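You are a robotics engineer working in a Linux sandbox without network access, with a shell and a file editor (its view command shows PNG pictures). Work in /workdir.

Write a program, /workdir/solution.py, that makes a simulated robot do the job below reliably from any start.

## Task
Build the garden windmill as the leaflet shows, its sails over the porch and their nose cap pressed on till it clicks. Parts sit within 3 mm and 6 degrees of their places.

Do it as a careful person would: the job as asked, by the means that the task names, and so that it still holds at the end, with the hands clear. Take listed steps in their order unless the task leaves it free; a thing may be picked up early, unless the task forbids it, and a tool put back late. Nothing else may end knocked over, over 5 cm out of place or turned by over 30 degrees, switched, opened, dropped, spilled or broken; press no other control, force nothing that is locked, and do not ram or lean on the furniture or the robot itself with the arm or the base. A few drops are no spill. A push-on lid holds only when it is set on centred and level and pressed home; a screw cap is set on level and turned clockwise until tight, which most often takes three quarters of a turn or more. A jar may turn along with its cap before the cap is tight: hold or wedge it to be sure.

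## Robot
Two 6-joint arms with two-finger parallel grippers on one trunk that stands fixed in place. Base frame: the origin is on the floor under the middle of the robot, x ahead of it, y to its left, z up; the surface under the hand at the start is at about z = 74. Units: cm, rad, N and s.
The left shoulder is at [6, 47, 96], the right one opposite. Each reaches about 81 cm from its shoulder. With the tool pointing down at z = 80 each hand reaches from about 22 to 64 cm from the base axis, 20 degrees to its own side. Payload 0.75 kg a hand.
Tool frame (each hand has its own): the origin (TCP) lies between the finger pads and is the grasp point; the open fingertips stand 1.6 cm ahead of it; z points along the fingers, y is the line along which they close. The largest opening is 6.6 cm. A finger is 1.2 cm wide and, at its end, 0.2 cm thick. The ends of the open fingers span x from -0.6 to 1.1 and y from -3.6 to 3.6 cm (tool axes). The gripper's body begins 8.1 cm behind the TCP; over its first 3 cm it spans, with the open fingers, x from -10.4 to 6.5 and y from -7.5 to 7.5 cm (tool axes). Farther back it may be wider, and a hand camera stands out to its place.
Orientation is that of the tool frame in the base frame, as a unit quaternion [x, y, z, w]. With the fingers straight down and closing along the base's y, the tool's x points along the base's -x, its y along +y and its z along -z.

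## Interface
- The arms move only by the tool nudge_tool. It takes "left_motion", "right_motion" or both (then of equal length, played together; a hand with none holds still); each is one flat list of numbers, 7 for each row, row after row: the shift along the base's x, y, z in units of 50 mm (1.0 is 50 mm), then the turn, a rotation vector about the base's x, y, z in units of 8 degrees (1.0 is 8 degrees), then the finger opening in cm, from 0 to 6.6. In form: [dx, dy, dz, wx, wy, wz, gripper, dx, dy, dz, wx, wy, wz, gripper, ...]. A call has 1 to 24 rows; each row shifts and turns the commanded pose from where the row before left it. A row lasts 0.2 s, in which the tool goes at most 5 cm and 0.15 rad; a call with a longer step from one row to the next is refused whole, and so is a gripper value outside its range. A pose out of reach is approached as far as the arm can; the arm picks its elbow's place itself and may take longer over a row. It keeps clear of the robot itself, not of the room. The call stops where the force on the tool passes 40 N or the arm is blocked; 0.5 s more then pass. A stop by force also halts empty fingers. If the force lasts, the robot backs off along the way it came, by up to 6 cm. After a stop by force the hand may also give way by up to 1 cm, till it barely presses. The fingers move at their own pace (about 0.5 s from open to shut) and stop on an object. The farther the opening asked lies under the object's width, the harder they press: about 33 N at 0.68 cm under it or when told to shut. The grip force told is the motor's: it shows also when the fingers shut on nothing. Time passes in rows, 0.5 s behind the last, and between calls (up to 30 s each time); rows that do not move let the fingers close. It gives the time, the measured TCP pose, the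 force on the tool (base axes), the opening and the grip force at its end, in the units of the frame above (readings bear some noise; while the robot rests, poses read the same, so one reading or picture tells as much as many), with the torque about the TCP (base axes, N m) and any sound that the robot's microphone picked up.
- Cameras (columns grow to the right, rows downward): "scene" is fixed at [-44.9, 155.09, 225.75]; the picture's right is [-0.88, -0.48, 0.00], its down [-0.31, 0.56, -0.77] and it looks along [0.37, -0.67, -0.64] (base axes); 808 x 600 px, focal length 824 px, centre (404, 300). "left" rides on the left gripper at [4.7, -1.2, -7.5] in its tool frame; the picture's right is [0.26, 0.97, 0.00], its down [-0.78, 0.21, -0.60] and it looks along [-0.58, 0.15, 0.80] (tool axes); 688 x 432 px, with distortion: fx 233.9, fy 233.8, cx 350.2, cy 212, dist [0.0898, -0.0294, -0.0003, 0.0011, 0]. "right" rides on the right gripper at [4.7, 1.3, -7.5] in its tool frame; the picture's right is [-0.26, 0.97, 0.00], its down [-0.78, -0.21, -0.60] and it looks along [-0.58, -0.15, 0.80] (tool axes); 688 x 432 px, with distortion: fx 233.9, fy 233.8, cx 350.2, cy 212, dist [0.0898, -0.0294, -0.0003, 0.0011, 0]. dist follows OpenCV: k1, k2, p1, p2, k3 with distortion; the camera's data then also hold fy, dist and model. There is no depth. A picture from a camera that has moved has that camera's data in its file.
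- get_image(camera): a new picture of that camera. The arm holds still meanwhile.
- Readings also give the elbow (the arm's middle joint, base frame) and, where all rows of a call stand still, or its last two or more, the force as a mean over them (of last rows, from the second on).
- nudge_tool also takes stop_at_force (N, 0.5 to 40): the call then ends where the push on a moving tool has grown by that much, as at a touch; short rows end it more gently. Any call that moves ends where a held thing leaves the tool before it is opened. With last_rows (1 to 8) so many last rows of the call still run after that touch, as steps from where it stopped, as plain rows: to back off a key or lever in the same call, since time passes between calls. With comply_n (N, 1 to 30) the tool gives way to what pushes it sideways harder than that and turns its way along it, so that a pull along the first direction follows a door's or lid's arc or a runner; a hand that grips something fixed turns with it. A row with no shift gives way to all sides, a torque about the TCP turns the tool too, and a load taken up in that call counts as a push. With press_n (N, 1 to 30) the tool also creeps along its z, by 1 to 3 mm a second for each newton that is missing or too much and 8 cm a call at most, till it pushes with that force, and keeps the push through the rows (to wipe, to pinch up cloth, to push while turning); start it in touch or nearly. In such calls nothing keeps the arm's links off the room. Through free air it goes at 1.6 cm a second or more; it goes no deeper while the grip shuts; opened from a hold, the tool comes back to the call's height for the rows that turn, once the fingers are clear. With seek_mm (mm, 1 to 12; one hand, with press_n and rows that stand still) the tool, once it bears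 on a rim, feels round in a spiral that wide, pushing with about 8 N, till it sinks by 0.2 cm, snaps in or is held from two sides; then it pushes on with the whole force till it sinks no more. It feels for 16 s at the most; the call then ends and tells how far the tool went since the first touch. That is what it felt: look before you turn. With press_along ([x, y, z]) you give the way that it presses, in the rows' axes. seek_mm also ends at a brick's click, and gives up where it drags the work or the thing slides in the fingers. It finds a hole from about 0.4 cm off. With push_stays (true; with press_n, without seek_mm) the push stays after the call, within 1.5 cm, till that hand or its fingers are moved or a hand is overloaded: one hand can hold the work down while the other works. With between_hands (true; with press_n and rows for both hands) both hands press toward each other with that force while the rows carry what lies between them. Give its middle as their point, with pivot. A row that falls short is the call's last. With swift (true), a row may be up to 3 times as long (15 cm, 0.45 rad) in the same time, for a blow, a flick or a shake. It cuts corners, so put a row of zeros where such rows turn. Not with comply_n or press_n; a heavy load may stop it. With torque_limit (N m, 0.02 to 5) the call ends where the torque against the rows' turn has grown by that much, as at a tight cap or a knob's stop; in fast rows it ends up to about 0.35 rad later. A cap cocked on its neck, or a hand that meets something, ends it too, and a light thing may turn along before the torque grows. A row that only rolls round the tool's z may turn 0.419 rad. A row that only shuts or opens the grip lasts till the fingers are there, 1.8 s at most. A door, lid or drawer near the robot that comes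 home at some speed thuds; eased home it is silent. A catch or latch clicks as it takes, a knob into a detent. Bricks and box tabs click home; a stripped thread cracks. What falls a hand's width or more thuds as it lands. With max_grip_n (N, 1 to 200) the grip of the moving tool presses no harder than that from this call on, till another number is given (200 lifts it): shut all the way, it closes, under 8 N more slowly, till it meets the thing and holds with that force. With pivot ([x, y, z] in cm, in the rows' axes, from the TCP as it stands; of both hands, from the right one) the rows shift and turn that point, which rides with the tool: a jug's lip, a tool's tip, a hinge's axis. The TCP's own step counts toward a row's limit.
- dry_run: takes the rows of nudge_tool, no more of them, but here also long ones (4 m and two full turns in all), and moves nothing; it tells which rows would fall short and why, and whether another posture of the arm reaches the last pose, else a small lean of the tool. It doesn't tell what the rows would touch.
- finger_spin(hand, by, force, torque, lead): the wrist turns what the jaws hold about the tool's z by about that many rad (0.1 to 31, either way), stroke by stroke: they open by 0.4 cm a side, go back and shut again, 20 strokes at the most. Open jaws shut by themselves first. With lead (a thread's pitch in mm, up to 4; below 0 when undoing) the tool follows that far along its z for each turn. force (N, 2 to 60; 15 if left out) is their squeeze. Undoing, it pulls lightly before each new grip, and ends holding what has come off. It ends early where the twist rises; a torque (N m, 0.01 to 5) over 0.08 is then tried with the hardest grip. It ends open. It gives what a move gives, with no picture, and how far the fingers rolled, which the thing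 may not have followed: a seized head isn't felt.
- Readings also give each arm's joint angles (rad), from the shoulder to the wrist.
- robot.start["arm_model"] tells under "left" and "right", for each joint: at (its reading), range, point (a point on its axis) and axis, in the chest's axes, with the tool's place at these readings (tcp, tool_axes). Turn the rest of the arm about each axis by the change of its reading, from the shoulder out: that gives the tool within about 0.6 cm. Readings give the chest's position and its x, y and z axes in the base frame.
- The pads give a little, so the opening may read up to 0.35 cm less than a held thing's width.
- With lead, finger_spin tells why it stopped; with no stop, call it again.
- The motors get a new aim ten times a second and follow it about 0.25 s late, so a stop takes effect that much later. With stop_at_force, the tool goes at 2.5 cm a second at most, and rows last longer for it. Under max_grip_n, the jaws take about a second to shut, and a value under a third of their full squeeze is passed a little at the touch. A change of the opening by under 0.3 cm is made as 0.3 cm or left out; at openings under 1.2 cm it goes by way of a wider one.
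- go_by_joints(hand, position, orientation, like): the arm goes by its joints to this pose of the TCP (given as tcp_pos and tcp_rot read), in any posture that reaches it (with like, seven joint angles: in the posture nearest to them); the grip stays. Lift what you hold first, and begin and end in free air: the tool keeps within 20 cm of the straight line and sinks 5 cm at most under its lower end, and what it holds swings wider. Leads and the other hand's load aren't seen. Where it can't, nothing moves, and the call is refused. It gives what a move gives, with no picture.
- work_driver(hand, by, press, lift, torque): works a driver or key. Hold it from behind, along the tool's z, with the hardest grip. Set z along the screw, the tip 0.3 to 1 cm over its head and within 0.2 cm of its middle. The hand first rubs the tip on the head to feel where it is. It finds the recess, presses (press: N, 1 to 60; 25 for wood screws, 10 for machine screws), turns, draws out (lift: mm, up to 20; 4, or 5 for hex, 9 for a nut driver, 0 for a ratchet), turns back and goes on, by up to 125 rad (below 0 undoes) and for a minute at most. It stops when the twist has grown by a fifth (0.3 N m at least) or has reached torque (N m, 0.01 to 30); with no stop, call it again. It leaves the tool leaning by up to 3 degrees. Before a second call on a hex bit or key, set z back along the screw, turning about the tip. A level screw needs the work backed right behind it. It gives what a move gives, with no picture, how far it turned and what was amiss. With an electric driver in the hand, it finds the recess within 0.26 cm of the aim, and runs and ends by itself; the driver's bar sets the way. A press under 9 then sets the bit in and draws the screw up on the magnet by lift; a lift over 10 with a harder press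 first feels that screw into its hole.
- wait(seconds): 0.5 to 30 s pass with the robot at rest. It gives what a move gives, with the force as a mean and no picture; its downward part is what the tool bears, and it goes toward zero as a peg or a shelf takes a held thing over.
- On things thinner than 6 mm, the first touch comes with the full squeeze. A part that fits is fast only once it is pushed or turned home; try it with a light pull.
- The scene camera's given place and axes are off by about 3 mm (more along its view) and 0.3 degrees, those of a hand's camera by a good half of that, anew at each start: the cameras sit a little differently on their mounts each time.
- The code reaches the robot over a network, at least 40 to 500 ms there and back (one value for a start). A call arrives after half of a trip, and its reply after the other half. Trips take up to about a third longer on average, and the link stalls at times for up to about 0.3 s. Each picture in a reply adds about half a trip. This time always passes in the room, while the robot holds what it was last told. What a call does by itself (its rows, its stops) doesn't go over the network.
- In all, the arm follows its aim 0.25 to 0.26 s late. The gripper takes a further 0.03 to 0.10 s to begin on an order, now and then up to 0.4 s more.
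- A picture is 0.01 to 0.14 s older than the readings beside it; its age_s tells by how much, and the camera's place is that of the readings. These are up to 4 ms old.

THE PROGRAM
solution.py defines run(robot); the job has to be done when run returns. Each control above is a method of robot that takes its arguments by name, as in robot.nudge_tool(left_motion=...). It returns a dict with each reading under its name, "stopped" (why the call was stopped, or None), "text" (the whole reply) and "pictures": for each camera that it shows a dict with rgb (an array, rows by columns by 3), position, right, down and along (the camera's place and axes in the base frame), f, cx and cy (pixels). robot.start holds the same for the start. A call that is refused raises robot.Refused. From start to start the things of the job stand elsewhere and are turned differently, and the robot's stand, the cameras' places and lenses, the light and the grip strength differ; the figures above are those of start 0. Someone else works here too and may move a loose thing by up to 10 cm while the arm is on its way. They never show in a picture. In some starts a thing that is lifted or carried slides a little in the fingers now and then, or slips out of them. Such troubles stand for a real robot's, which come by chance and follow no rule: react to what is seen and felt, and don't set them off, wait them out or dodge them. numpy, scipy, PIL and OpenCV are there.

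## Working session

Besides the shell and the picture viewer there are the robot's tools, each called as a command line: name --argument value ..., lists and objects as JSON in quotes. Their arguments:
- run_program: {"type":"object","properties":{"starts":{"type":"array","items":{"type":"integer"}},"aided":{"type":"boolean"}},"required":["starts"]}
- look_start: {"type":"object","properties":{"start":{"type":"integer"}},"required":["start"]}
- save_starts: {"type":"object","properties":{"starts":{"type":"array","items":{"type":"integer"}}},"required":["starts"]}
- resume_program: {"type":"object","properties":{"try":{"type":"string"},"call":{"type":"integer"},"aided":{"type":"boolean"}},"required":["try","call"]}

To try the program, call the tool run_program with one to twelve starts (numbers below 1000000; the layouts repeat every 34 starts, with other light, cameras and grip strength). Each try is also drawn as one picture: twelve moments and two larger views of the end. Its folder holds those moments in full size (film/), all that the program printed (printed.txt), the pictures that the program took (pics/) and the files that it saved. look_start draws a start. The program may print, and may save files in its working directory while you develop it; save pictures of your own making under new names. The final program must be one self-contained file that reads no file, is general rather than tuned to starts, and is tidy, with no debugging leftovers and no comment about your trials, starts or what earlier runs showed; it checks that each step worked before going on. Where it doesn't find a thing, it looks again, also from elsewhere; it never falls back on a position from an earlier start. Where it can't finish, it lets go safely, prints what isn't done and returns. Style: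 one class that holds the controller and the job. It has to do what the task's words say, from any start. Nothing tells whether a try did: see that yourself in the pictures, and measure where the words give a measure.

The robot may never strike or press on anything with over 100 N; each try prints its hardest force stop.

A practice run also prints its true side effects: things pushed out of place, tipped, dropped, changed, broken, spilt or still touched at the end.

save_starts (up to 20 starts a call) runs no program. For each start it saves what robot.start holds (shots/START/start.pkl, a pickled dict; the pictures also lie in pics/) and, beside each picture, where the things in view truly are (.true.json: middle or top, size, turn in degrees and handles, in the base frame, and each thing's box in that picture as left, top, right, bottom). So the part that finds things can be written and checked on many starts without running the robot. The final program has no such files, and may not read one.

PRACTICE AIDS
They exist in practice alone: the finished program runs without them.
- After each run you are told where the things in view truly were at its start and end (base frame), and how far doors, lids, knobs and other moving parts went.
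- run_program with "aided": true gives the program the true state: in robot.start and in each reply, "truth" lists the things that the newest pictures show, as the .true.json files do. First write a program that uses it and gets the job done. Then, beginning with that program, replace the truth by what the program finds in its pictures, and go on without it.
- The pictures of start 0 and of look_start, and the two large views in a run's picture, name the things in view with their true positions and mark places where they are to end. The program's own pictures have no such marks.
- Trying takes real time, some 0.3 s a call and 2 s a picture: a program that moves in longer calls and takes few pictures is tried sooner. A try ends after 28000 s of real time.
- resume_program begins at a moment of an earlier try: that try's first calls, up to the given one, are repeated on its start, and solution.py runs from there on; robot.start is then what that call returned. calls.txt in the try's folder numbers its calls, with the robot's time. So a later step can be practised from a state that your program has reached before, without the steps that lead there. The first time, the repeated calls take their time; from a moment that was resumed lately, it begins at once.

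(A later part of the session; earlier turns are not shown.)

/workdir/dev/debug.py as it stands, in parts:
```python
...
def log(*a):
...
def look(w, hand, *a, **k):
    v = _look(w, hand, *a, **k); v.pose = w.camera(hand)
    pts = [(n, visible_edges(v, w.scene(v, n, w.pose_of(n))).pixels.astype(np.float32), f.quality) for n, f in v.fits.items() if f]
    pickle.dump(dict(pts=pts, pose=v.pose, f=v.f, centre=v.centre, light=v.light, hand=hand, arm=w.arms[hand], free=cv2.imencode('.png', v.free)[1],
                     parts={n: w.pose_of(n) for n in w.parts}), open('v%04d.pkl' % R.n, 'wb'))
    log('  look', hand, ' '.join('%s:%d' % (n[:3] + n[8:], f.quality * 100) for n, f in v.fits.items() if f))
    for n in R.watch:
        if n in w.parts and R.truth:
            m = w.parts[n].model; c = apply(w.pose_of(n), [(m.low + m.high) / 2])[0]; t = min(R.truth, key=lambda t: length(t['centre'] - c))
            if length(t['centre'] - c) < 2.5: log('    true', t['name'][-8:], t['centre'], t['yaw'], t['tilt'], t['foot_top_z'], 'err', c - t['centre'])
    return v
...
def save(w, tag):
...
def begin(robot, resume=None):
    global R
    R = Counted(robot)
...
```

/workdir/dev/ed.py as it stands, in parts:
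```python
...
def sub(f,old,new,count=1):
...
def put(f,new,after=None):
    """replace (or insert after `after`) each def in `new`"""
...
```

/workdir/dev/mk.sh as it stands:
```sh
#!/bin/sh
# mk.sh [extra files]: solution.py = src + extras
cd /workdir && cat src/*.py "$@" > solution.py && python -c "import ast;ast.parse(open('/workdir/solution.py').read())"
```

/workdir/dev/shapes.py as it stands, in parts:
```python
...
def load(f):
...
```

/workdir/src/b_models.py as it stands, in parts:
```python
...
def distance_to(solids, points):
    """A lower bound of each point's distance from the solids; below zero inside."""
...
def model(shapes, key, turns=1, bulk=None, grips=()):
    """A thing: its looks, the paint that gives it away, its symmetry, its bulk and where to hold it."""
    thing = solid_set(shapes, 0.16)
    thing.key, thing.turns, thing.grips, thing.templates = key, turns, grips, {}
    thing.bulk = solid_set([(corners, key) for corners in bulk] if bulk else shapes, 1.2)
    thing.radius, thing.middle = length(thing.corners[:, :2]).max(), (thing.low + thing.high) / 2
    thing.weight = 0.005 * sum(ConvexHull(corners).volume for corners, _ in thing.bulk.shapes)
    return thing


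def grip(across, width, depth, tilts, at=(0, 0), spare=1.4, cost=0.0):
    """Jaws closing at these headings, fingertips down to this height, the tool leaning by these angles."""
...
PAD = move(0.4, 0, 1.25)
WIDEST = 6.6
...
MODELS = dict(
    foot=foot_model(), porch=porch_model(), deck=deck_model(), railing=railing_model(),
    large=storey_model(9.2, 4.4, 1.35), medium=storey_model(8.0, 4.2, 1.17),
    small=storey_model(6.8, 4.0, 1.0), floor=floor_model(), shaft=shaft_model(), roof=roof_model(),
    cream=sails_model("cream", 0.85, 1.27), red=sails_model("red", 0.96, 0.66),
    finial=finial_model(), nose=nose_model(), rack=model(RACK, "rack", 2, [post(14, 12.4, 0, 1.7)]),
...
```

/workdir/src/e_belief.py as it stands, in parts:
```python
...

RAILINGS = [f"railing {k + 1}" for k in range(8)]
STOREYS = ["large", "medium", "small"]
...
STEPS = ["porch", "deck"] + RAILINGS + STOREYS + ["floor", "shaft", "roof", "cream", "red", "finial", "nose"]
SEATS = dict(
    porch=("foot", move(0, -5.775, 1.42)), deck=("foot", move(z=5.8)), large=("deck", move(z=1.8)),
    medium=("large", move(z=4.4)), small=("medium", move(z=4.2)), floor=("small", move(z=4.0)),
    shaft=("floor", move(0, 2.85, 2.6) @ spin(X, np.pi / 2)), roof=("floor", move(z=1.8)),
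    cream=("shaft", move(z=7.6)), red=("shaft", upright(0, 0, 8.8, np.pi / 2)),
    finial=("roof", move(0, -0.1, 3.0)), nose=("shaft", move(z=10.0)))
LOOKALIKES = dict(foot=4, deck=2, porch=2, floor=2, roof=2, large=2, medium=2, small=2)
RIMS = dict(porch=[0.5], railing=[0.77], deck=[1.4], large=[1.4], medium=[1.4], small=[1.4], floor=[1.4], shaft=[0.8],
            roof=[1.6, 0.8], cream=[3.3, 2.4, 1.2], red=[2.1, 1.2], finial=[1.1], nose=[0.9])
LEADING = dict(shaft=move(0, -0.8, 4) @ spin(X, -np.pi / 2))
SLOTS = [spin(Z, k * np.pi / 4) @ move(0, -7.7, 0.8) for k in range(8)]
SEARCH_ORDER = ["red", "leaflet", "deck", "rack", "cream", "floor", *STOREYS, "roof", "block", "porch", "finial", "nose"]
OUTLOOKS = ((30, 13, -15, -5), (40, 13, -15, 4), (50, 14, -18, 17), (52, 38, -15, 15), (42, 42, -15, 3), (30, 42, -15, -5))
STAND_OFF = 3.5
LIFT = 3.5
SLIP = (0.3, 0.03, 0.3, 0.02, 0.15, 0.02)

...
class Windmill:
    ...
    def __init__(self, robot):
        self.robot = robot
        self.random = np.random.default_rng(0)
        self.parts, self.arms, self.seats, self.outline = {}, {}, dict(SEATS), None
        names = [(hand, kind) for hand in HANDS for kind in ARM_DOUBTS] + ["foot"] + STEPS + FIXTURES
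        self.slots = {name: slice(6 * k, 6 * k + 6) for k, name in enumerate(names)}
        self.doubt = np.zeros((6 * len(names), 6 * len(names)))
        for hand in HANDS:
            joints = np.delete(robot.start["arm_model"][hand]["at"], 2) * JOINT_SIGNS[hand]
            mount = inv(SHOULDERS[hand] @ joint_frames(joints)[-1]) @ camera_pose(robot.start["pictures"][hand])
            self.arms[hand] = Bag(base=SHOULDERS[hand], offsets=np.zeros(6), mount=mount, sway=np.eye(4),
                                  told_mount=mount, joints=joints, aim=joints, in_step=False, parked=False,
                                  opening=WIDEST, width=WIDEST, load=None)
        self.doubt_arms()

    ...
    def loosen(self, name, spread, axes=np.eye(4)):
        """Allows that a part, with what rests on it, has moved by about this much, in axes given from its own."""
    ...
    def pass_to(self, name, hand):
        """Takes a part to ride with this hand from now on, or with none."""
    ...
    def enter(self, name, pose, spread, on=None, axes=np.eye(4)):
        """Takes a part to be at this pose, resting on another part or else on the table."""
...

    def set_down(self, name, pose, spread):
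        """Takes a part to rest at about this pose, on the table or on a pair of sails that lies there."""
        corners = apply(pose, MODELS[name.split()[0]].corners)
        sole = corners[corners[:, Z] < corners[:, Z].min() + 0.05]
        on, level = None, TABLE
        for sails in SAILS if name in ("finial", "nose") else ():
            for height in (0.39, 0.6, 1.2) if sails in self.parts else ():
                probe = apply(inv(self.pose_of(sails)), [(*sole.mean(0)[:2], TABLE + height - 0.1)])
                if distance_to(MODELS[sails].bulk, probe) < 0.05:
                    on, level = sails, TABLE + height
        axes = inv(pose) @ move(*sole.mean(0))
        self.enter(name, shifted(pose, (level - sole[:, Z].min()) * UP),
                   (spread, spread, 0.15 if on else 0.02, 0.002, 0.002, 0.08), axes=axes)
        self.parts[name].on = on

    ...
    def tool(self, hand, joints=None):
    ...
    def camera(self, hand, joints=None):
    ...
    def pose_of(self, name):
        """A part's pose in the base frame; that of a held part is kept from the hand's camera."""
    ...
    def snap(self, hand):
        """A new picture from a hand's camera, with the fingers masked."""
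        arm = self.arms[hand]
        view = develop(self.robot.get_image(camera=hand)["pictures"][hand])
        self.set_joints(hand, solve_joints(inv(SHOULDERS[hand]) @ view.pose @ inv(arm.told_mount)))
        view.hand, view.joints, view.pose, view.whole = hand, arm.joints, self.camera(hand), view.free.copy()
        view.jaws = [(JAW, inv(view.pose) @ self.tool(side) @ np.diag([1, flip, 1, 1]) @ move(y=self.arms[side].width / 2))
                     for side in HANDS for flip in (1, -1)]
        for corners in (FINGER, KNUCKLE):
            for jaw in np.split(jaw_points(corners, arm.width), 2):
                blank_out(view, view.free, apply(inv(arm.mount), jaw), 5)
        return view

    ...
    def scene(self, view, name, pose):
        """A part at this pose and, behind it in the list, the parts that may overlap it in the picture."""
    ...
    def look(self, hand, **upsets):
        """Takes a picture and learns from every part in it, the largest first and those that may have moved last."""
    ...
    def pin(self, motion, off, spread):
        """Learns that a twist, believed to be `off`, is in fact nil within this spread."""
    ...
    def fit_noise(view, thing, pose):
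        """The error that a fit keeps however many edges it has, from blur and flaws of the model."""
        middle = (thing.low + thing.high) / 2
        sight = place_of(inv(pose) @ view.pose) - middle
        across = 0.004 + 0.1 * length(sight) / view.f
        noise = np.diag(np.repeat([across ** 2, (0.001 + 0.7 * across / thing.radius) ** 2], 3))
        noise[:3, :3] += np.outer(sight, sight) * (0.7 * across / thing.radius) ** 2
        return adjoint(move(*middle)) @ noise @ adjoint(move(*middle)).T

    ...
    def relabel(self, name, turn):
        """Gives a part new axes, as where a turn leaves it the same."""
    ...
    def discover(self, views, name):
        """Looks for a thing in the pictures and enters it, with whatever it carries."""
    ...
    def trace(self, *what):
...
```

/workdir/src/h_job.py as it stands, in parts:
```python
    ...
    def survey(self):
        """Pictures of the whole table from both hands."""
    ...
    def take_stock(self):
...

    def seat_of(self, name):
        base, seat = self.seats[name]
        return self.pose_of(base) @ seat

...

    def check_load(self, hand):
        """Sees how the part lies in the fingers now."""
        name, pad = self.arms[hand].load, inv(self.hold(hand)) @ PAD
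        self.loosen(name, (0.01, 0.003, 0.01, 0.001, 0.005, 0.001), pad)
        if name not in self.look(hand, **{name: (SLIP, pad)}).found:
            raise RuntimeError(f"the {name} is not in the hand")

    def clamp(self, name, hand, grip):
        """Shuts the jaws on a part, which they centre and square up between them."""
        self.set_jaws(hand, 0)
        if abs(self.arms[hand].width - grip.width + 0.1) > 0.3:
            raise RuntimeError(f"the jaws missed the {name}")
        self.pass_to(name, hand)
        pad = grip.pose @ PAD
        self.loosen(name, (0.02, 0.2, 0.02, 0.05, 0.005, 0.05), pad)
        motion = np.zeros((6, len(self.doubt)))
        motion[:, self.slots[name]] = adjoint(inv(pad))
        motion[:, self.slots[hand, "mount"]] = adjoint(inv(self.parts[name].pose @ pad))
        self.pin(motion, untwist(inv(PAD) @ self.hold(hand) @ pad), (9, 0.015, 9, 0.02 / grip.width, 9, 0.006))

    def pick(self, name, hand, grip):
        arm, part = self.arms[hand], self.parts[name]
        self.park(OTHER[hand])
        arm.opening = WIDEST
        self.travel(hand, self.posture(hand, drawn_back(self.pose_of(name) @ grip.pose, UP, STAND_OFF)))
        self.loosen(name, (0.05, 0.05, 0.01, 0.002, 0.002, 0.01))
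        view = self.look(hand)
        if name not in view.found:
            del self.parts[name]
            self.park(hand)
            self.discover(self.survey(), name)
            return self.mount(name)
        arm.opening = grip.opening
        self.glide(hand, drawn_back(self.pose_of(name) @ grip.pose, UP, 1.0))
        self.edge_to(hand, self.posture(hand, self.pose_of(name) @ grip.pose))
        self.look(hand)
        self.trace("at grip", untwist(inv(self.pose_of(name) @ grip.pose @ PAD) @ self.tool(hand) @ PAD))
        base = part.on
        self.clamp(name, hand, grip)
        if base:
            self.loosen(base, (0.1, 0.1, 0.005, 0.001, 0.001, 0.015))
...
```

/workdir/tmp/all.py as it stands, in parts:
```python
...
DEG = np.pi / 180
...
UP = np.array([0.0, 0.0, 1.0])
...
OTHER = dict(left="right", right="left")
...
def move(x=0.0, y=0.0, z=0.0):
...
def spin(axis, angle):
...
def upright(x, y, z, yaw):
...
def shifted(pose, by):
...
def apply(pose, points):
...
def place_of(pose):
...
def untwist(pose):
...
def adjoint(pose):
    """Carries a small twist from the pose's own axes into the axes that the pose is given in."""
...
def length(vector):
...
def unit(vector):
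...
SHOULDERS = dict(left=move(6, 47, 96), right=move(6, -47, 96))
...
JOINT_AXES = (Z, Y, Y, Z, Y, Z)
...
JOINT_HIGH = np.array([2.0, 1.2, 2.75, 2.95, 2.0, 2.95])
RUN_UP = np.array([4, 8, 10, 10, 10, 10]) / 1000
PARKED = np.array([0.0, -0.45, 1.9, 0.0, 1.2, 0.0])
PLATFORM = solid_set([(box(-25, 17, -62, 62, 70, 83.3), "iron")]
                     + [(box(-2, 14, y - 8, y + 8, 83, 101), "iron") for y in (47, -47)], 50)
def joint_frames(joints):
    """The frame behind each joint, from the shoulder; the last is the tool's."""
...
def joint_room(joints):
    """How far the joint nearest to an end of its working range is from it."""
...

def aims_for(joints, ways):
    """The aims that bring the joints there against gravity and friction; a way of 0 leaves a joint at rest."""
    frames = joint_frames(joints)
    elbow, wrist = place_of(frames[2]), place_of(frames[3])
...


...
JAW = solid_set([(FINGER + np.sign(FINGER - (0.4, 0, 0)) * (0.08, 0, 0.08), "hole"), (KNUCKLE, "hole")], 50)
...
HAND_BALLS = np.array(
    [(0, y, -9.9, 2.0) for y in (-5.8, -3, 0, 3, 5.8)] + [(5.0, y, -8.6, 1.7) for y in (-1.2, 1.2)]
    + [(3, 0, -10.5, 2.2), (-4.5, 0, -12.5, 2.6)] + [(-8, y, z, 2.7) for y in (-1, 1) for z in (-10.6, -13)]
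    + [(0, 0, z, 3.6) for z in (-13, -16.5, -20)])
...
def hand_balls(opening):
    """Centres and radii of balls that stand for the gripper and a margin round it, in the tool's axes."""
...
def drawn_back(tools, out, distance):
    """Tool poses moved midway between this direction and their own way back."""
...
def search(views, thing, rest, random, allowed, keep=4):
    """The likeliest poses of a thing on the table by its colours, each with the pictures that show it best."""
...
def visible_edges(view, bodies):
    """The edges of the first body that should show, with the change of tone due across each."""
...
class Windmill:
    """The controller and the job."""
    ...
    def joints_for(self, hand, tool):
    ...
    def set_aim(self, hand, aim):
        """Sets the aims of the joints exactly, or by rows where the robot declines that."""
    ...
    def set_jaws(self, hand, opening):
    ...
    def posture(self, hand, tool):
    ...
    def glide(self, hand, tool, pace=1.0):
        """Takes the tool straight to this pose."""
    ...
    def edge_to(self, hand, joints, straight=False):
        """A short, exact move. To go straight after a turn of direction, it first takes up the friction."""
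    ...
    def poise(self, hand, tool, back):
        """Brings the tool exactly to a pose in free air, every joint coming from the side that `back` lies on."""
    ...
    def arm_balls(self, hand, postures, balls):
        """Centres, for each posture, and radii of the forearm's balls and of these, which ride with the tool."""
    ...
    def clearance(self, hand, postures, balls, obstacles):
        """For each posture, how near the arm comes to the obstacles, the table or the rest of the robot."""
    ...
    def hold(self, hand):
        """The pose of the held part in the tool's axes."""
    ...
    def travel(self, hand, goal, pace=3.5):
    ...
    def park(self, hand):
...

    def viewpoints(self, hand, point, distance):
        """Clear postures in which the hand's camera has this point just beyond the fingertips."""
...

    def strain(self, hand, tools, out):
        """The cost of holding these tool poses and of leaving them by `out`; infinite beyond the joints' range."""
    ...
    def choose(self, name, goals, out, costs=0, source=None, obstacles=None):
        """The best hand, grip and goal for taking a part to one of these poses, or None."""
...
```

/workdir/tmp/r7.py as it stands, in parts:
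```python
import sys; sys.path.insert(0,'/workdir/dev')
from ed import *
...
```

```bash
cd /workdir && cat > tmp/e.py <<'EOF'
import sys,re; sys.path.insert(0,'/workdir/dev')
from ed import *
sub('b_models','0.005 * sum(ConvexHull(corners).volume for corners, _ in thing.bulk.shapes)','0.006 * sum(ConvexHull(corners).volume for corners, _ in shapes)')
sub('c_arm','''RUN_UP =''','''STIFFNESS = np.array([43, 190, 160, 10.6, 37, 10.4]) * 100
RUN_UP =''')
put('c_arm','''
def aims_for(joints, ways, force=(0, 0, 0)):
    """The aims that bring the joints there against gravity and friction, the pads bearing with this force.

    Each joint comes the way given; a way of 0 leaves it at rest.
    """
    frames = joint_frames(joints)
    elbow, wrist, pads = place_of(frames[2]), place_of(frames[3]), place_of(frames[5] @ PAD)
    hand = place_of(frames[5] @ move(-1.5, 0, -10.5)) - wrist
    weight = 0.081 * elbow + 0.119 * wrist + 0.074 * hand
    shoulder, roll, pitch = ((np.cross(lever, -UP) * frames[j][..., :3, JOINT_AXES[j]]).sum(-1)
                             for j, lever in ((1, weight), (3, 0.074 * hand), (4, 0.074 * hand)))
    sag = np.stack(np.broadcast_arrays(0, 3 + 2.95 * shoulder, 6.5, 9 * roll, 6 * pitch, 0), -1)
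    play = np.stack(np.broadcast_arrays(3.2, 10.3 + 1.5 * shoulder, 8.5, 4, 4, 4), -1)
    torques = np.stack([(np.cross(pads - place_of(frame), force) * frame[..., :3, axis]).sum(-1)
                        for frame, axis in zip(frames, JOINT_AXES)], -1)
    return joints + (ways * play - sag) / 1000 + torques / STIFFNESS


def fits_in(offsets, blur):
    """The chance that a part goes into its opening when it is this far off."""
    return (0.5 - 0.5 * np.tanh((np.abs(offsets) - 0.07) / blur)).prod(-1)


def load_balls(thing, pose):
    points = np.vstack([thing.bulk.corners, thing.bulk.points])
    points = np.vstack([points, thing.middle + (points[::3] - thing.middle) * (0.5, 0.5, 1)])
    return np.c_[apply(pose, points), np.zeros(len(points))]
''')
s=open('/workdir/src/e_belief.py').read()
a,b=s.index('SEATS = dict('),s.index('SEARCH_ORDER')
s=s[:a]+'''LOOKALIKES = dict(foot=4, deck=2, porch=2, floor=2, roof=2, large=2, medium=2, small=2)
'''+s[b:]
s=s.replace('''RAILINGS = [''','''def seat_on(base, pose, rim, lead=np.eye(4), yields=False, play=(0.025, 0.025, 0.015, 0.002, 0.002, 0.012)):
    """A part's place on another.

    The part comes in against the z of `lead`, which are axes on it, and may first touch `rim` short of its place.
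    A base that yields tips under a light push. `play` is how loosely the part sits.
    """
    return Bag(on=base, pose=pose, rim=rim, lead=lead, yields=yields, play=play)


RAILINGS = [''',1)
s=s.replace('''LOOKALIKES =''','''SEATS = dict(
    porch=seat_on("foot", move(0, -5.775, 1.42), 0.5, play=(0.05, 0.05, 0.015, 0.002, 0.002, 0.025)),
    deck=seat_on("foot", move(z=5.8), 1.4), large=seat_on("deck", move(z=1.8), 1.4),
    medium=seat_on("large", move(z=4.4), 1.4), small=seat_on("medium", move(z=4.2), 1.4),
    floor=seat_on("small", move(z=4.0), 1.4),
    shaft=seat_on("floor", move(0, 2.85, 2.6) @ spin(X, np.pi / 2), 0.8, move(0, -0.8, 3.5) @ spin(X, -np.pi / 2),
                  play=(0.05, 0.05, 0.02, 0.006, 0.01, 0.015)),
    roof=seat_on("floor", move(z=1.8), 1.6, play=(0.06, 0.06, 0.02, 0.003, 0.003, 0.012)),
    cream=seat_on("shaft", move(z=7.6), 3.3, yields=True, play=(0.03, 0.03, 0.08, 0.03, 0.03, 0.03)),
    red=seat_on("shaft", upright(0, 0, 8.8, np.pi / 2), 2.1, yields=True, play=(0.03, 0.03, 0.08, 0.03, 0.03, 0.04)),
    finial=seat_on("roof", move(0, -0.1, 3.0), 1.1, play=(0.05, 0.05, 0.03, 0.03, 0.03, 0.03)),
    nose=seat_on("shaft", move(z=10.0), 0.9, yields=True, play=(0.03, 0.03, 0.05, 0.02, 0.02, 0.02)),
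    **{name: seat_on("deck", spin(Z, k * np.pi / 4) @ move(0, -7.7, 0.8), 0.77, yields=True,
                     play=(0.025, 0.025, 0.015, 0.02, 0.002, 0.008)) for k, name in enumerate(RAILINGS)})
LOOKALIKES =''',1)
s=s.replace('self.parts, self.arms, self.seats, self.outline = {}, {}, dict(SEATS), None','self.parts, self.arms, self.outline = {}, {}, None')
s=s.replace('''        middle = (thing.low + thing.high) / 2
        sight = place_of(inv(pose) @ view.pose) - middle
''','''        sight = place_of(inv(pose) @ view.pose) - thing.middle
''').replace('adjoint(move(*middle)) @ noise @ adjoint(move(*middle)).T','adjoint(move(*thing.middle)) @ noise @ adjoint(move(*thing.middle)).T')
s=s.replace('SLIP = (0.3, 0.03, 0.3, 0.02, 0.15, 0.02)','SLIP = (0.3, 0.03, 0.3, 0.03, 0.15, 0.02)\nJOLT = (0.4, 0.4, 0.3, 0.08, 0.08, 0.1)')
s=s.replace('opening=WIDEST, width=WIDEST, load=None)','opening=WIDEST, width=WIDEST, load=None, grip=None, push=np.zeros(3))')
open('/workdir/src/e_belief.py','w').write(s)
put('e_belief','''
    def chain(self, name):
        """A part and those that bear it, as far as they sit in their seats."""
        return [name] + self.chain(self.parts[name].on) if name and self.parts[name].seated else []

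    def settle(self):
        """Takes all mounted parts to have sunk back into their seats after a touch."""
        for name in STEPS:
            if name in self.parts and self.parts[name].seated:
                seat = SEATS[name]
                self.enter(name, self.seat_pose(seat), seat.play, seat.on, seat.lead)
                self.parts[name].seated = True

    def seat_pose(self, seat):
        return self.pose_of(seat.on) @ seat.pose if seat.on else seat.pose

    def entry(self, seat):
        """Axes at the end of a part's way into a seat; z points back along that way."""
        return self.seat_pose(seat) @ seat.lead

    def off_seat(self, name, seat):
        """The twist by which a part lies off a seat, in the axes of its entry."""
        return untwist(inv(self.entry(seat)) @ self.pose_of(name) @ seat.lead)
''',after='set_down')
sub('e_belief','''        view.jaws = [(JAW, inv(view.pose) @ self.tool(side) @ np.diag([1, flip, 1, 1]) @ move(y=self.arms[side].width / 2))
                     for side in HANDS for flip in (1, -1)]
''','''        view.jaws, arm.view = self.jaws(view.pose), view
''')
put('e_belief','''
    def jaws(self, camera):
        """All four fingers as bodies, in a camera's axes."""
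        return [(JAW, inv(camera) @ self.tool(hand) @ np.diag([1, side, 1, 1]) @ move(y=arm.width / 2))
                for hand, arm in self.arms.items() for side in (1, -1)]
''',after='snap')
sub('/workdir/dev/debug.py',"arm=w.arms[hand],","arm=Bag(**{**vars(w.arms[hand]),'view':None}),")
sub('f_motion','aims_for(','self.aims(hand, ',0)
put('f_motion','''
    def aims(self, hand, joints, ways):
        arm = self.arms[hand]
        return aims_for(joints, ways, arm.push + (self.parts[arm.load].model.weight * UP if arm.load else 0))
''',after='note')
put('g_plan','''
    def vantage(self, hand, point, names, but=()):
        """The clear posture from which the hand's camera tells best where these parts are around a point."""
        postures = np.vstack([self.viewpoints(hand, point, distance) for distance in (14, 19, 26)])
        cameras, other = self.camera(hand, postures), self.arms[OTHER[hand]]
        sights = place_of(cameras) - point
        centres, radii = self.arm_balls(OTHER[hand], other.joints, HAND_BALLS)
        lines = point + np.linspace(0, 1, 12)[:, None, None, None] * sights[:, None]
        usable = (length(lines - centres) > radii + 1).all((0, 2)) & (unit(sights)[:, Z] > 0.25)
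        for eye in but:
            usable &= unit(sights) @ unit(eye - point) < 0.85
        best = Bag(doubt=np.inf)
        for k in self.random.permutation(np.flatnonzero(usable))[:40]:
            view, doubt = Bag(**{**vars(self.arms[hand].view), "pose": cameras[k], "jaws": self.jaws(cameras[k])}), 0
            for name in names:
                pose = self.pose_of(name)
                motion = visible_edges(view, self.scene(view, name, pose)).motion @ adjoint(inv(pose) @ move(*point))
                doubt += np.trace(inv(0.1 * motion.T @ motion + np.diag(np.repeat([0.3, 0.05], 3) ** -2))[:3, :3])
            doubt *= 1 + 0.2 * np.abs(postures[k] - self.arms[hand].joints).max()
            if doubt < best.doubt:
                best = Bag(doubt=doubt, posture=postures[k])
        if np.isinf(best.doubt):
            raise RuntimeError(f"the {names[0]} cannot be seen")
        return best.posture
''',after='viewpoints')
s=open('/workdir/src/h_job.py').read()
s=s[:s.index('    def seat_of')]+'''    def check_load(self, hand):
        """Sees how the part lies in the fingers now, also through the other hand's camera if that stands by."""
        name, pad = self.arms[hand].load, inv(self.hold(hand)) @ PAD
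        self.loosen(name, (0.01, 0.003, 0.01, 0.003 / self.arms[hand].grip.width, 0.005, 0.001), pad)
        views = [self.look(eye, **{name: (SLIP, pad)}) for eye in (hand, OTHER[hand]) if not self.arms[eye].parked]
        if not any(name in view.found for view in views):
            raise RuntimeError(f"the {name} is not in the hand")

    def clamp(self, name, hand, grip):
        """Shuts the jaws on a part, which they centre and square up between them."""
        self.set_jaws(hand, 0)
        self.arms[hand].grip = grip
        if abs(self.arms[hand].width - grip.width + 0.1) > 0.3:
            raise RuntimeError(f"the jaws missed the {name}")
        self.pass_to(name, hand)
        pad = grip.pose @ PAD
        self.loosen(name, (0.03, 0.2, 0.03, 0.05, 0.01, 0.05), pad)
        motion = np.zeros((6, len(self.doubt)))
        motion[:, self.slots[name]] = adjoint(inv(pad))
        motion[:, self.slots[hand, "mount"]] = adjoint(inv(self.parts[name].pose @ pad))
        self.pin(motion, untwist(inv(PAD) @ self.hold(hand) @ pad), (9, 0.04, 9, 0.005 + 0.03 / grip.width, 9, 0.008))

    def pick(self, name, hand, grip):
        arm, base = self.arms[hand], self.parts[name].on
        self.park(OTHER[hand])
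        arm.opening = WIDEST
        self.travel(hand, self.posture(hand, drawn_back(self.pose_of(name) @ grip.pose, UP, STAND_OFF)))
        self.loosen(name, (0.05, 0.05, 0.01, 0.002, 0.002, 0.01))
        if name not in self.look(hand, **{name: (JOLT, np.eye(4))}).found:
            raise RuntimeError(f"the {name} is not where it was")
        arm.opening = grip.opening
        self.glide(hand, drawn_back(self.pose_of(name) @ grip.pose, UP, 1.0))
        self.edge_to(hand, self.posture(hand, self.pose_of(name) @ grip.pose))
        if name not in self.look(hand).found:
            raise RuntimeError(f"the {name} is not where it was")
        self.trace("at grip", untwist(inv(self.pose_of(name) @ grip.pose @ PAD) @ self.tool(hand) @ PAD))
        self.clamp(name, hand, grip)
        if base:
            self.loosen(base, (0.1, 0.1, 0.005, 0.001, 0.001, 0.015))
        self.glide(hand, shifted(self.tool(hand), LIFT * UP), 0.7)
        self.check_load(hand)
        self.trace("held", arm.width, untwist(inv(PAD) @ self.hold(hand) @ grip.pose @ PAD))

    def over_seat(self, hand, seat, offset):
        """The tool's pose that holds its part so far off a seat, in the axes of its entry."""
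        return shifted(self.seat_pose(seat), self.entry(seat)[:3, :3] @ offset) @ inv(self.hold(hand))

    def hover(self, hand, seat, spot, trim):
        """Holds the part still at a spot off the seat, and learns by how much the aim has to be trimmed for that."""
        name = self.arms[hand].load
        for _ in range(4):
            if spot[Z] > seat.rim:
                self.poise(hand, self.over_seat(hand, seat, spot + trim), 0.5 * self.entry(seat)[:3, Z])
            else:
                self.edge_to(hand, self.posture(hand, self.over_seat(hand, seat, spot + trim)))
            trim -= 0.5 * np.clip(self.off_seat(name, seat)[:3] - spot, -0.3, 0.3) * (spot[Z] > seat.rim)
            self.check_load(hand)
            off = self.off_seat(name, seat)
            self.trace("hover", spot, off, trim)
            if (np.abs(off - np.r_[spot, 0, 0, 0]) < (0.05, 0.05, 0.15, 0.02, 0.02, 0.02)).all():
                return

    def lower(self, hand, seat, spot, trim):
        """Feels toward the seat in short steps, which press only lightly, till the part stops or its base gives way."""
        name, start, stalls = self.arms[hand].load, self.entry(seat), 0
        off = self.off_seat(name, seat)
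        while stalls < 2 and off[Z] > (0.08 if seat.yields else -0.25):
            aside = spot[:2] if off[Z] > min(seat.rim, 1.2) - 0.25 else off[:2]
            offset = np.r_[aside, off[Z] - (0.25 if seat.yields else 0.35) - 0.15 * stalls]
            self.edge_to(hand, self.posture(hand, self.over_seat(hand, seat, offset + trim)))
            if seat.yields and self.off_seat(name, seat)[Z] < seat.rim - 0.15:
                for base in self.chain(seat.on):
                    self.loosen(base, (0.015, 0.015, 0.04, 0.01, 0.01, 0.005))
                self.check_load(hand)
            before, off = off, self.off_seat(name, seat)
            stalls = stalls + 1 if before[Z] - off[Z] < 0.1 else 0
            self.trace("lower", off, place_of(inv(start) @ self.entry(seat)))
            if place_of(inv(start) @ self.entry(seat))[Z] < -0.3:
                break
        return off

    def insert(self, hand, seat):
        """Offers the held part to its seat, each time where the opening most likely is, till it is in."""
        name, trim, height = self.arms[hand].load, np.zeros(3), seat.rim + 0.25
        guesses = self.random.normal(size=(500, 2)) * self.random.choice([0.05, 0.1, 0.16], (500, 1))
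        guesses[0] = 0
        weights = np.ones(len(guesses))
        for attempt in range(14):
            if attempt == 2 or attempt == 0 and seat.on == "shaft":
                self.travel(OTHER[hand], self.vantage(OTHER[hand], place_of(self.entry(seat)), [name, seat.on]))
                self.check_load(hand)
            spot = np.r_[guesses[(fits_in(guesses[:, None] - guesses, 0.03) @ weights).argmax() * (attempt > 2)], height]
            self.hover(hand, seat, spot, trim)
            off = self.lower(hand, seat, spot, trim)
            if off[Z] < 0.25:
                return
            weights *= 1 - 0.8 * fits_in(guesses - off[:2], 0.02)
            height = min(off[Z] + 0.4, seat.rim + 0.25)
            self.settle()
            self.edge_to(hand, self.posture(hand, self.over_seat(hand, seat, np.r_[off[:2], height] + trim)), True)
        raise RuntimeError(f"the {name} does not go in")

    def let_go(self, hand, out):
        arm = self.arms[hand]
        self.pass_to(arm.load, None)
        self.set_aim(hand, self.aims(hand, arm.joints, 0))
        self.set_jaws(hand, arm.grip.opening)
        self.glide(hand, drawn_back(self.tool(hand), out, STAND_OFF))
        self.set_jaws(hand, WIDEST)

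    def confirm(self, hand, name):
        """Sees whether a part that has been let go sits in its seat."""
        seat = SEATS[name]
        self.settle()
        self.enter(name, self.seat_pose(seat), (0.1, 0.1, 0.15, 0.03, 0.03, 0.03), seat.on, seat.lead)
        found = name in self.look(hand, **{name: (JOLT, seat.lead)}).found
        if not self.arms[OTHER[hand]].parked:
            found |= name in self.look(OTHER[hand]).found
        off = self.off_seat(name, seat)
        self.trace("left", name, found, off)
        if not found or length(off[:3]) > 0.25 or length(off[3:]) > 5 * DEG:
            raise RuntimeError(f"the {name} does not sit right")
        self.parts[name].seated = True

    def mount(self, name):
        thing, seat = self.parts[name].model, SEATS[name]
        turns = spin(Z, np.arange(thing.turns) * 2 * np.pi / thing.turns)
        out = self.entry(seat)[:3, Z]
        plan = self.choose(name, self.seat_pose(seat) @ turns, out * (seat.rim + 2))
        if not plan:
            raise RuntimeError(f"no hand can take the {name} to its place")
        hand = plan.hand
        self.trace("plan", name, hand, plan.cost, plan.grip.width, plan.grip.pose[Z, X])
        self.pick(name, hand, plan.grip)
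        self.relabel(name, inv(turns[plan.number]))
        self.travel(hand, self.posture(hand, self.over_seat(hand, seat, (seat.rim + 2) * UP)), 2.5)
        self.check_load(hand)
        self.glide(hand, self.over_seat(hand, seat, (seat.rim + 1) * UP))
        self.insert(hand, seat)
        self.let_go(hand, out)
        self.confirm(hand, name)
'''
open('/workdir/src/h_job.py','w').write(s)
EOF
python tmp/e.py
cat > tmp/exp.py <<'EOF'
def run(robot):
    w=begin(robot); w.take_stock()
    for n in STEPS[:-2]:
        save(w,n); R.watch=[n]+([SEATS[n].on] if SEATS[n].yields else [])
        try: w.mount(n)
        except RuntimeError as e:
            log('FAIL',n,e)
            if 'no hand' in str(e) and 'rail' in n: continue
            if 'not where' in str(e):
                del w.parts[n]; w.discover(w.survey(),n); w.mount(n); continue
            break
EOF
dev/mk.sh dev/debug.py tmp/exp.py
```

```text
(no output)
```

run_program --starts '[28,33,7]' --aided true

```text
start 28: the program ran to its end; ended at 165 s after 93 calls; force stops 0; side effects: none; picture: runs/027_start28/film.png
truly, at the start (base frame, cm): windmill foot middle [36.1, -10.9, 77.6], turned 1.0 degrees; porch middle [41.2, 0.7, 75.9], turned -57.0 degrees; stage deck middle [52.7, 9.7, 75.6], turned -88.0 degrees; white railing middle [26.5, 17.4, 76.6], turned -88.0 degrees; white railing middle [26.7, 10.4, 76.6], turned -88.0 degrees; white railing middle [29.9, 17.5, 76.6], turned -88.0 degrees; white railing middle [30.1, 10.5, 76.6], turned -88.0 degrees; white railing middle [33.3, 17.6, 76.6], turned -88.0 degrees; white railing middle [33.5, 10.6, 76.6], turned -88.0 degrees; white railing middle [36.7, 17.7, 76.6], turned -88.0 degrees; white railing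 middle [36.9, 10.7, 76.6], turned -88.0 degrees; large thatched storey middle [58.7, 26.8, 76.9], turned -157.0 degrees; medium thatched storey middle [42.7, 31.0, 76.8], turned -57.0 degrees; small thatched storey middle [29.7, 28.4, 76.7], turned -113.0 degrees; green cap floor middle [33.5, -24.2, 75.3], turned -88.0 degrees; windshaft middle [34.6, -45.7, 80.0], turned -107.0 degrees
truly, at the end (base frame, cm): windmill foot middle [36.1, -10.9, 77.6], turned 1.0 degrees; stage deck middle [36.1, -10.9, 81.4], turned -179.0 degrees; white railing middle [26.5, 17.4, 76.6], turned -88.0 degrees; white railing middle [26.7, 10.4, 76.6], turned -88.0 degrees; white railing middle [29.9, 17.5, 76.6], turned -88.0 degrees; white railing middle [30.1, 10.5, 76.6], turned -88.0 degrees; white railing middle [33.3, 17.6, 76.6], turned -88.0 degrees; white railing middle [33.5, 10.6, 76.6], turned -88.0 degrees; white railing middle [36.7, 17.7, 76.6], turned -88.0 degrees; white railing middle [36.9, 10.7, 76.6], turned -88.0 degrees; large thatched storey middle [58.7, 26.8, 76.9], turned -157.0 degrees; medium thatched storey middle [42.7, 31.0, 76.8], turned -57.0 degrees; small thatched storey middle [29.7, 28.4, 76.7], turned -113.0 degrees; green cap floor middle [33.5, -24.2, 75.3], turned -88.0 degrees; windshaft middle [34.6, -45.7, 80.0], turned -107.0 degrees; cap roof middle [32.3, -33.2, 76.0], turned 7.0 degrees

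start 33: the program ran to its end; ended at 74 s after 60 calls; force stops 0; side effects: none; picture: runs/027_start33/film.png
truly, at the start (base frame, cm): windmill foot middle [48.9, -1.4, 77.6], turned -71.0 degrees; porch middle [31.1, -1.9, 75.9], turned 40.0 degrees; stage deck middle [55.5, 20.1, 75.6], turned -171.0 degrees; white railing middle [23.5, 19.0, 76.6], turned -89.0 degrees; white railing middle [23.7, 12.0, 76.6], turned -89.0 degrees; white railing middle [26.9, 19.1, 76.6], turned -89.0 degrees; white railing middle [27.1, 12.1, 76.6], turned -89.0 degrees; white railing middle [30.3, 19.1, 76.6], turned -89.0 degrees; white railing middle [30.5, 12.1, 76.6], turned -89.0 degrees; white railing middle [33.7, 19.2, 76.6], turned -89.0 degrees; white railing middle [33.9, 12.2, 76.6], turned -89.0 degrees; large thatched storey middle [48.4, 40.5, 76.9], turned 39.0 degrees; medium thatched storey middle [36.2, 35.9, 76.8], turned -71.0 degrees; small thatched storey middle [25.0, 38.8, 76.7], turned 95.0 degrees; green cap floor middle [34.9, -20.0, 75.3], turned -169.0 degrees; windshaft middle [42.6, -43.7, 80.0], turned -48.0 degrees
truly, at the end (base frame, cm): windmill foot middle [48.9, -1.4, 77.6], turned -71.0 degrees; porch middle [43.5, -3.3, 77.3], turned -71.0 degrees; stage deck middle [55.5, 20.1, 75.6], turned -171.0 degrees; white railing middle [23.5, 19.0, 76.6], turned -89.0 degrees; white railing middle [23.7, 12.0, 76.6], turned -89.0 degrees; white railing middle [26.9, 19.1, 76.6], turned -89.0 degrees; white railing middle [27.1, 12.1, 76.6], turned -89.0 degrees; white railing middle [30.3, 19.1, 76.6], turned -89.0 degrees; white railing middle [30.5, 12.1, 76.6], turned -89.0 degrees; white railing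 middle [33.7, 19.2, 76.6], turned -89.0 degrees; white railing middle [33.9, 12.2, 76.6], turned -89.0 degrees; large thatched storey middle [48.4, 40.5, 76.9], turned 39.0 degrees; medium thatched storey middle [36.2, 35.9, 76.8], turned -71.0 degrees; small thatched storey middle [25.0, 38.8, 76.7], turned 95.0 degrees; green cap floor middle [34.9, -20.0, 75.3], turned -169.0 degrees; windshaft middle [42.6, -43.7, 80.0], turned -48.0 degrees

start 7: the program ran to its end; ended at 34 s after 26 calls; force stops 0; side effects: none; picture: runs/027_start7/film.png
truly, at the start (base frame, cm): windmill foot middle [48.5, 3.7, 77.6], turned -75.0 degrees; porch middle [24.2, 0.1, 75.9], turned 155.0 degrees; stage deck middle [46.7, 28.3, 75.6], turned -4.0 degrees; white railing middle [23.5, 31.2, 76.6], turned -96.0 degrees; white railing middle [22.8, 24.2, 76.6], turned -96.0 degrees; white railing middle [26.9, 30.8, 76.6], turned -96.0 degrees; white railing middle [26.2, 23.8, 76.6], turned -96.0 degrees; white railing middle [30.3, 30.4, 76.6], turned -96.0 degrees; white railing middle [29.5, 23.4, 76.6], turned -96.0 degrees; white railing middle [33.7, 30.0, 76.6], turned -96.0 degrees; white railing middle [32.9, 23.1, 76.6], turned -96.0 degrees; large thatched storey middle [58.3, 53.3, 76.9], turned -148.0 degrees; medium thatched storey middle [41.4, 44.1, 76.8], turned -83.0 degrees; small thatched storey middle [29.7, 48.0, 76.7], turned 121.0 degrees; green cap floor middle [33.7, -6.3, 75.3], turned -136.0 degrees; windshaft middle [34.1, -40.0, 80.0], turned -113.0 degrees
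truly, at the end (base frame, cm): windmill foot middle [48.5, 3.7, 77.6], turned -75.0 degrees; porch middle [24.2, 0.1, 75.9], turned 155.0 degrees; stage deck middle [46.7, 28.3, 75.6], turned -4.0 degrees; white railing middle [23.5, 31.2, 76.6], turned -96.0 degrees; white railing middle [22.8, 24.2, 76.6], turned -96.0 degrees; white railing middle [26.9, 30.8, 76.6], turned -96.0 degrees; white railing middle [26.2, 23.8, 76.6], turned -96.0 degrees; white railing middle [30.3, 30.4, 76.6], turned -96.0 degrees; white railing middle [29.5, 23.4, 76.6], turned -96.0 degrees; white railing middle [33.7, 30.0, 76.6], turned -96.0 degrees; white railing middle [32.9, 23.1, 76.6], turned -96.0 degrees; large thatched storey middle [58.3, 53.3, 76.9], turned -148.0 degrees; medium thatched storey middle [41.4, 44.1, 76.8], turned -83.0 degrees; small thatched storey middle [29.7, 48.0, 76.7], turned 121.0 degrees; green cap floor middle [33.7, -6.3, 75.3], turned -136.0 degrees; windshaft middle [34.1, -40.0, 80.0], turned -113.0 degrees
```

```bash
cd /workdir; for s in 28 33 7; do grep -v "look\|true" runs/027_start$s/log.txt | cut -c1-150; done; tail -4 runs/027_start28/log.txt;  tail -4 runs/027_start33/log.txt
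```

```text
26 ===== porch cpu 12
26 plan porch right 0.39 2.60 0.17
33 at grip [-0.08  0.01  0.1  -0.    0.    0.  ]
36 held 2.49 [ 0.11  0.01 -0.19  0.   -0.    0.  ]
44 hover [0.   0.   0.75] [ 0.03  0.05  0.73  0.01 -0.    0.  ] [-0.03 -0.01 -0.01]
47 hover [0.   0.   0.75] [-0.03  0.03  0.72  0.    0.    0.  ] [-0.04 -0.02 -0.02]
48 lower [ 0.01  0.    0.33  0.   -0.    0.  ] [0. 0. 0.]
49 lower [-0.05 -0.05  0.06  0.    0.    0.  ] [0. 0. 0.]
50 lower [ 0.05  0.05  0.05  0.   -0.    0.  ] [0. 0. 0.]
51 lower [0.04 0.09 0.04 0.   0.   0.  ] [0. 0. 0.]
56 left porch True [ 0.02  0.04  0.03 -0.    0.01 -0.  ]
56 ===== deck cpu 13
56 plan deck left 0.63 3.00 0.50
63 at grip [ 0.06 -0.03 -0.01 -0.    0.   -0.  ]
66 held 2.94 [-0.05 -0.01 -0.01  0.   -0.    0.  ]
73 hover [0.   0.   1.65] [ 0.09 -0.15  1.76 -0.01  0.    0.  ] [-0.05  0.1  -0.14]
76 hover [0.   0.   1.65] [ 0.01 -0.08  1.72 -0.01  0.    0.  ] [-0.07  0.16 -0.27]
79 hover [0.   0.   1.65] [ 0.03  0.03  1.59 -0.01  0.    0.  ] [-0.08  0.18 -0.36]
80 lower [ 0.02 -0.02  1.25 -0.01  0.    0.  ] [-0.  0.  0.]
81 lower [-0.03  0.05  0.83 -0.01 -0.   -0.  ] [-0.  0.  0.]
82 lower [-0.02  0.07  0.5  -0.01 -0.    0.  ] [-0.  0.  0.]
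83 lower [-0.    0.06  0.17 -0.01  0.   -0.  ] [-0.  0.  0.]
84 lower [ 0.07 -0.03  0.06 -0.02  0.    0.01] [-0.  0.  0.]
85 lower [ 0.08 -0.    0.06 -0.01 -0.    0.01] [-0.  0.  0.]
86 lower [ 0.07 -0.    0.06 -0.01 -0.    0.01] [-0.  0.  0.]
91 left deck True [ 0.    0.03  0.08 -0.    0.    0.  ]
91 ===== railing 1 cpu 15
91 plan railing 1 left 2.03 5.40 0.64
93 NOTE left hand out of reach, approached as far as the arm can: row 19 (row 19: the arm would meet the robot's body; short by 0.3 cm and 0.0 rad)
93 FAIL railing 1 the move was cut short (out of reach)
26 ===== porch cpu 12
26 plan porch right 0.26 2.60 0.17
32 at grip [ 0.06  0.02  0.02 -0.    0.    0.  ]
35 held 2.48 [-0.02  0.01 -0.11  0.01 -0.    0.  ]
42 hover [0.   0.   0.75] [-0.02  0.02  0.72 -0.    0.01 -0.  ] [-0.   -0.01  0.  ]
43 lower [-0.08  0.05  0.48  0.   -0.   -0.  ] [ 0. -0. -0.]
44 lower [-0.07  0.09  0.45  0.    0.   -0.  ] [ 0. -0. -0.]
45 lower [-0.07  0.09  0.45  0.    0.   -0.  ] [ 0. -0. -0.]
50 hover [0.   0.   0.75] [-0.02  0.    0.76  0.    0.   -0.  ] [-0.   -0.01 -0.02]
51 lower [ 0.07 -0.05  0.41  0.   -0.01 -0.  ] [-0.  0.  0.]
52 lower [-0.04  0.11  0.18  0.01 -0.   -0.  ] [-0.  0.  0.]
53 lower [-0.02  0.08  0.07  0.   -0.   -0.  ] [-0.  0.  0.]
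54 lower [-0.03  0.09  0.05 -0.   -0.   -0.  ] [-0.  0.  0.]
55 lower [-0.03  0.1   0.05  0.   -0.   -0.  ] [-0.  0.  0.]
60 left porch True [-0.02  0.04  0.12 -0.01  0.   -0.01]
60 ===== deck cpu 13
60 FAIL deck no hand can take the deck to its place
26 ===== porch cpu 12
26 FAIL porch no hand can take the porch to its place
91 ===== railing 1 cpu 15
91 plan railing 1 left 2.03 5.40 0.64
93 NOTE left hand out of reach, approached as far as the arm can: row 19 (row 19: the arm would meet the robot's body; short by 0.3 cm and 0.0 rad)
93 FAIL railing 1 the move was cut short (out of reach)
60     true porch [43.5, -3.3, 77.3] -71.00 0 [75.4, 79.3] err [ 0.37 -0.88  0.18]
60 left porch True [-0.02  0.04  0.12 -0.01  0.   -0.01]
60 ===== deck cpu 13
60 FAIL deck no hand can take the deck to its place
```

```bash
cd /workdir && cat >> dev/lib.py <<'EOF'
def state(run,call=None):
    d='/workdir/runs/'+run.replace('_','_start'); f=d+'/state%04d.pkl'%call if call else sorted(glob.glob(d+'/state*.pkl'))[-1]
    w=Windmill.__new__(Windmill); n,d=pickle.load(open(f,'rb')); vars(w).update(d)
    for n,p in w.parts.items(): p.model=MODELS[n.split()[0]]
    return w
def why(w,name,show=12):
    thing,seat=w.parts[name].model,SEATS[name]; out=w.entry(seat)[:3,Z]*(seat.rim+2); rows=[]
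    def block(hand,g,pose,out):
        Q=w.joints_for(hand,drawn_back(pose@g.pose,out,np.array([0,.4,1])[:,None]*STAND_OFF))
        c={n:w.clearance(hand,Q,hand_balls(g.opening),[(p.model.bulk,pose if n==name else w.pose_of(n))]).min() for n,p in w.parts.items()}
        c={'-':w.clearance(hand,Q,hand_balls(g.opening),[]).min(),**c}; n=min(c,key=c.get); return n,round(c[n],2)
    for hand in HANDS:
        for g in thing.grips:
            a=w.strain(hand,w.pose_of(name)@g.pose,LIFT*UP)
            G=w.seat_pose(seat)@spin(Z,np.arange(thing.turns)*2*np.pi/thing.turns); b=w.strain(hand,G@g.pose,out)
            if np.isfinite(a) or np.isfinite(b.min()): rows.append((min(a,50)+min(b.min(),60),hand,g,a,b.min(),G[b.argmin()]))
    for r in sorted(rows,key=lambda r:r[0])[:show]:
        _,hand,g,a,b,G=r; print(hand,'w',g.width,'tilt',round(np.arcsin(g.pose[Z,X])/DEG),'take %.2f put %.2f'%(a,b),block(hand,g,w.pose_of(name),UP),block(hand,g,G,out))
EOF
cd dev; python - <<'EOF'
from lib import *
w=state('027_33'); why(w,'deck',6)
w=state('027_7'); why(w,'porch',6)
w=state('027_28'); why(w,'railing 1',6)
seat=SEATS['railing 1']; p=w.choose('railing 1',w.seat_pose(seat)@spin(Z,np.array([0,np.pi])),2.7*UP); T=drawn_back(w.pose_of('railing 1')@p.grip.pose,UP,3.5); q=w.posture('left',T); print(T,q,[place_of(SHOULDERS['left']@f) for f in joint_frames(q)])
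EOF
tail -2 ../runs/027_start28/calls.txt | cut -c1-300
```

```text
left w 3.0 tilt -40 take 0.14 put 0.15 ('deck', np.float64(0.24)) ('-', np.float64(-2.07))
left w 3.0 tilt -40 take 0.15 put 0.15 ('deck', np.float64(0.24)) ('-', np.float64(-2.07))
left w 3.0 tilt 30 take 0.11 put 0.20 ('deck', np.float64(0.25)) ('-', np.float64(-2.28))
left w 3.0 tilt 40 take 0.15 put 0.17 ('deck', np.float64(0.25)) ('-', np.float64(-1.97))
left w 3.0 tilt 40 take 0.15 put 0.17 ('deck', np.float64(0.25)) ('-', np.float64(-1.97))
left w 3.0 tilt -30 take 0.10 put 0.23 ('deck', np.float64(0.24)) ('-', np.float64(-2.19))
right w 2.6 tilt -30 take 0.15 put 0.18 ('-', np.float64(-2.76)) ('porch', np.float64(0.31))
right w 2.6 tilt 30 take 0.16 put 0.17 ('-', np.float64(-3.93)) ('porch', np.float64(0.33))
right w 2.6 tilt 20 take 0.11 put 0.25 ('-', np.float64(-1.78)) ('porch', np.float64(0.31))
left w 2.6 tilt 10 take 0.05 put 0.32 ('-', np.float64(-0.4)) ('porch', np.float64(0.2))
left w 2.6 tilt -20 take 0.11 put 0.26 ('-', np.float64(-1.36)) ('porch', np.float64(0.26))
left w 2.6 tilt 20 take 0.12 put 0.26 ('-', np.float64(-1.79)) ('porch', np.float64(0.31))
right w 0.5 tilt 40 take 0.27 put 0.13 ('-', np.float64(-5.6)) ('railing 1', np.float64(0.68))
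right w 0.5 tilt -40 take 0.28 put 0.13 ('-', np.float64(-6.11)) ('railing 1', np.float64(0.68))
right w 0.5 tilt 30 take 0.38 put 0.16 ('-', np.float64(-6.61)) ('railing 1', np.float64(0.68))
right w 0.5 tilt -30 take 0.43 put 0.16 ('-', np.float64(-6.86)) ('railing 1', np.float64(0.68))
right w 0.5 tilt 20 take 0.87 put 0.05 ('-', np.float64(-6.39)) ('-', np.float64(0.37))
left w 5.4 tilt 40 take 0.10 put 0.94 ('-', np.float64(0.11)) ('railing 1', np.float64(0.37))
[[ 0.76  0.03  0.64 34.11]
 [ 0.02 -1.    0.02 10.35]
 [ 0.64 -0.   -0.77 82.12]
 [ 0.    0.    0.    1.  ]] [-1.19  0.5   1.9   1.08  0.74  1.13] [array([ 6., 47., 96.]), array([ 6., 47., 96.]), array([ 13.27,  28.66, 119.38]), array([20.72,  9.86, 97.22]), array([20.72,  9.86, 97.22]), array([33.67,  9.41, 82.03])]
92 159.9 s nudge_tool
93 164.6 s nudge_tool
```

```bash
cd /workdir && cat > tmp/exp.py <<'EOF'
import re
def run(robot):
    w=begin(robot); out=[]
    for h in HANDS: w.park(h)
    def probe(hand,T,step,tag):
        q=w.joints_for(hand,T)
        if joint_room(q)<0: return
        w.set_aim(hand,q)
        r=robot.dry_run(**{hand+'_motion':(list(np.array(step)/5)+[0,0,0,6.6])*24})
        m=re.search(r'row (\d+)[^\n]*',r['text']); k=int(m.group(1)) if m and 'short' in r['text'] else 25
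        Tk=shifted(T,np.array(step)*(k-.5)); qk=w.joints_for(hand,Tk[None])
        c,rad=w.arm_balls(hand,qk,hand_balls(6.6)); d=distance_to(PLATFORM,c[0])-rad; j=d.argmin()
        log(tag,k,place_of(Tk),'clear',w.clearance(hand,qk,hand_balls(6.6),[]),'plat',d[j],c[0,j],rad[j],re.sub(r'\s+',' ',r['text'])[:110])
    for z in (77,81):
        for roll in (0,70,-100,150):
            for tilt in (0,35):
                T=upright(30,30,z+20,0)@spin(Y,np.pi-tilt*DEG)@spin(Z,roll*DEG)
                q=w.joints_for('left',T)
                if joint_room(q)<0: continue
                w.set_aim('left',q)
                r=robot.dry_run(left_motion=[1,0,-4,0,0,0,6.6]+[-.18,0,0,0,0,0,6.6]*23)
                m=re.search(r'rows? (\d+)',r['text']); k=int(m.group(1)) if m else 25
                Tk=shifted(T,(5-.9*(k-1.5),0,-20)); c,rad=w.arm_balls('left',w.joints_for('left',Tk[None]),hand_balls(6.6)); d=distance_to(PLATFORM,c[0])-rad; j=d.argmin()
                log(z,roll,tilt,k,place_of(Tk),d[j],c[0,j],rad[j],re.sub(r'\s+',' ',r['text'])[-110:])
    w.set_aim('left',PARKED)
    w.set_aim('right',w.joints_for('right',upright(42,-8,100,50*DEG)@spin(Y,np.pi-60*DEG)))
    for hd,tilt in ((0,0),(-50,0),(-50,60),(-100,60),(-130,70)):
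        probe('left',upright(46,12,100,hd*DEG)@spin(Y,np.pi-tilt*DEG),(-.2,-.9,0),('arms',hd,tilt))
EOF
dev/mk.sh dev/debug.py tmp/exp.py
```

```text
(no output)
```

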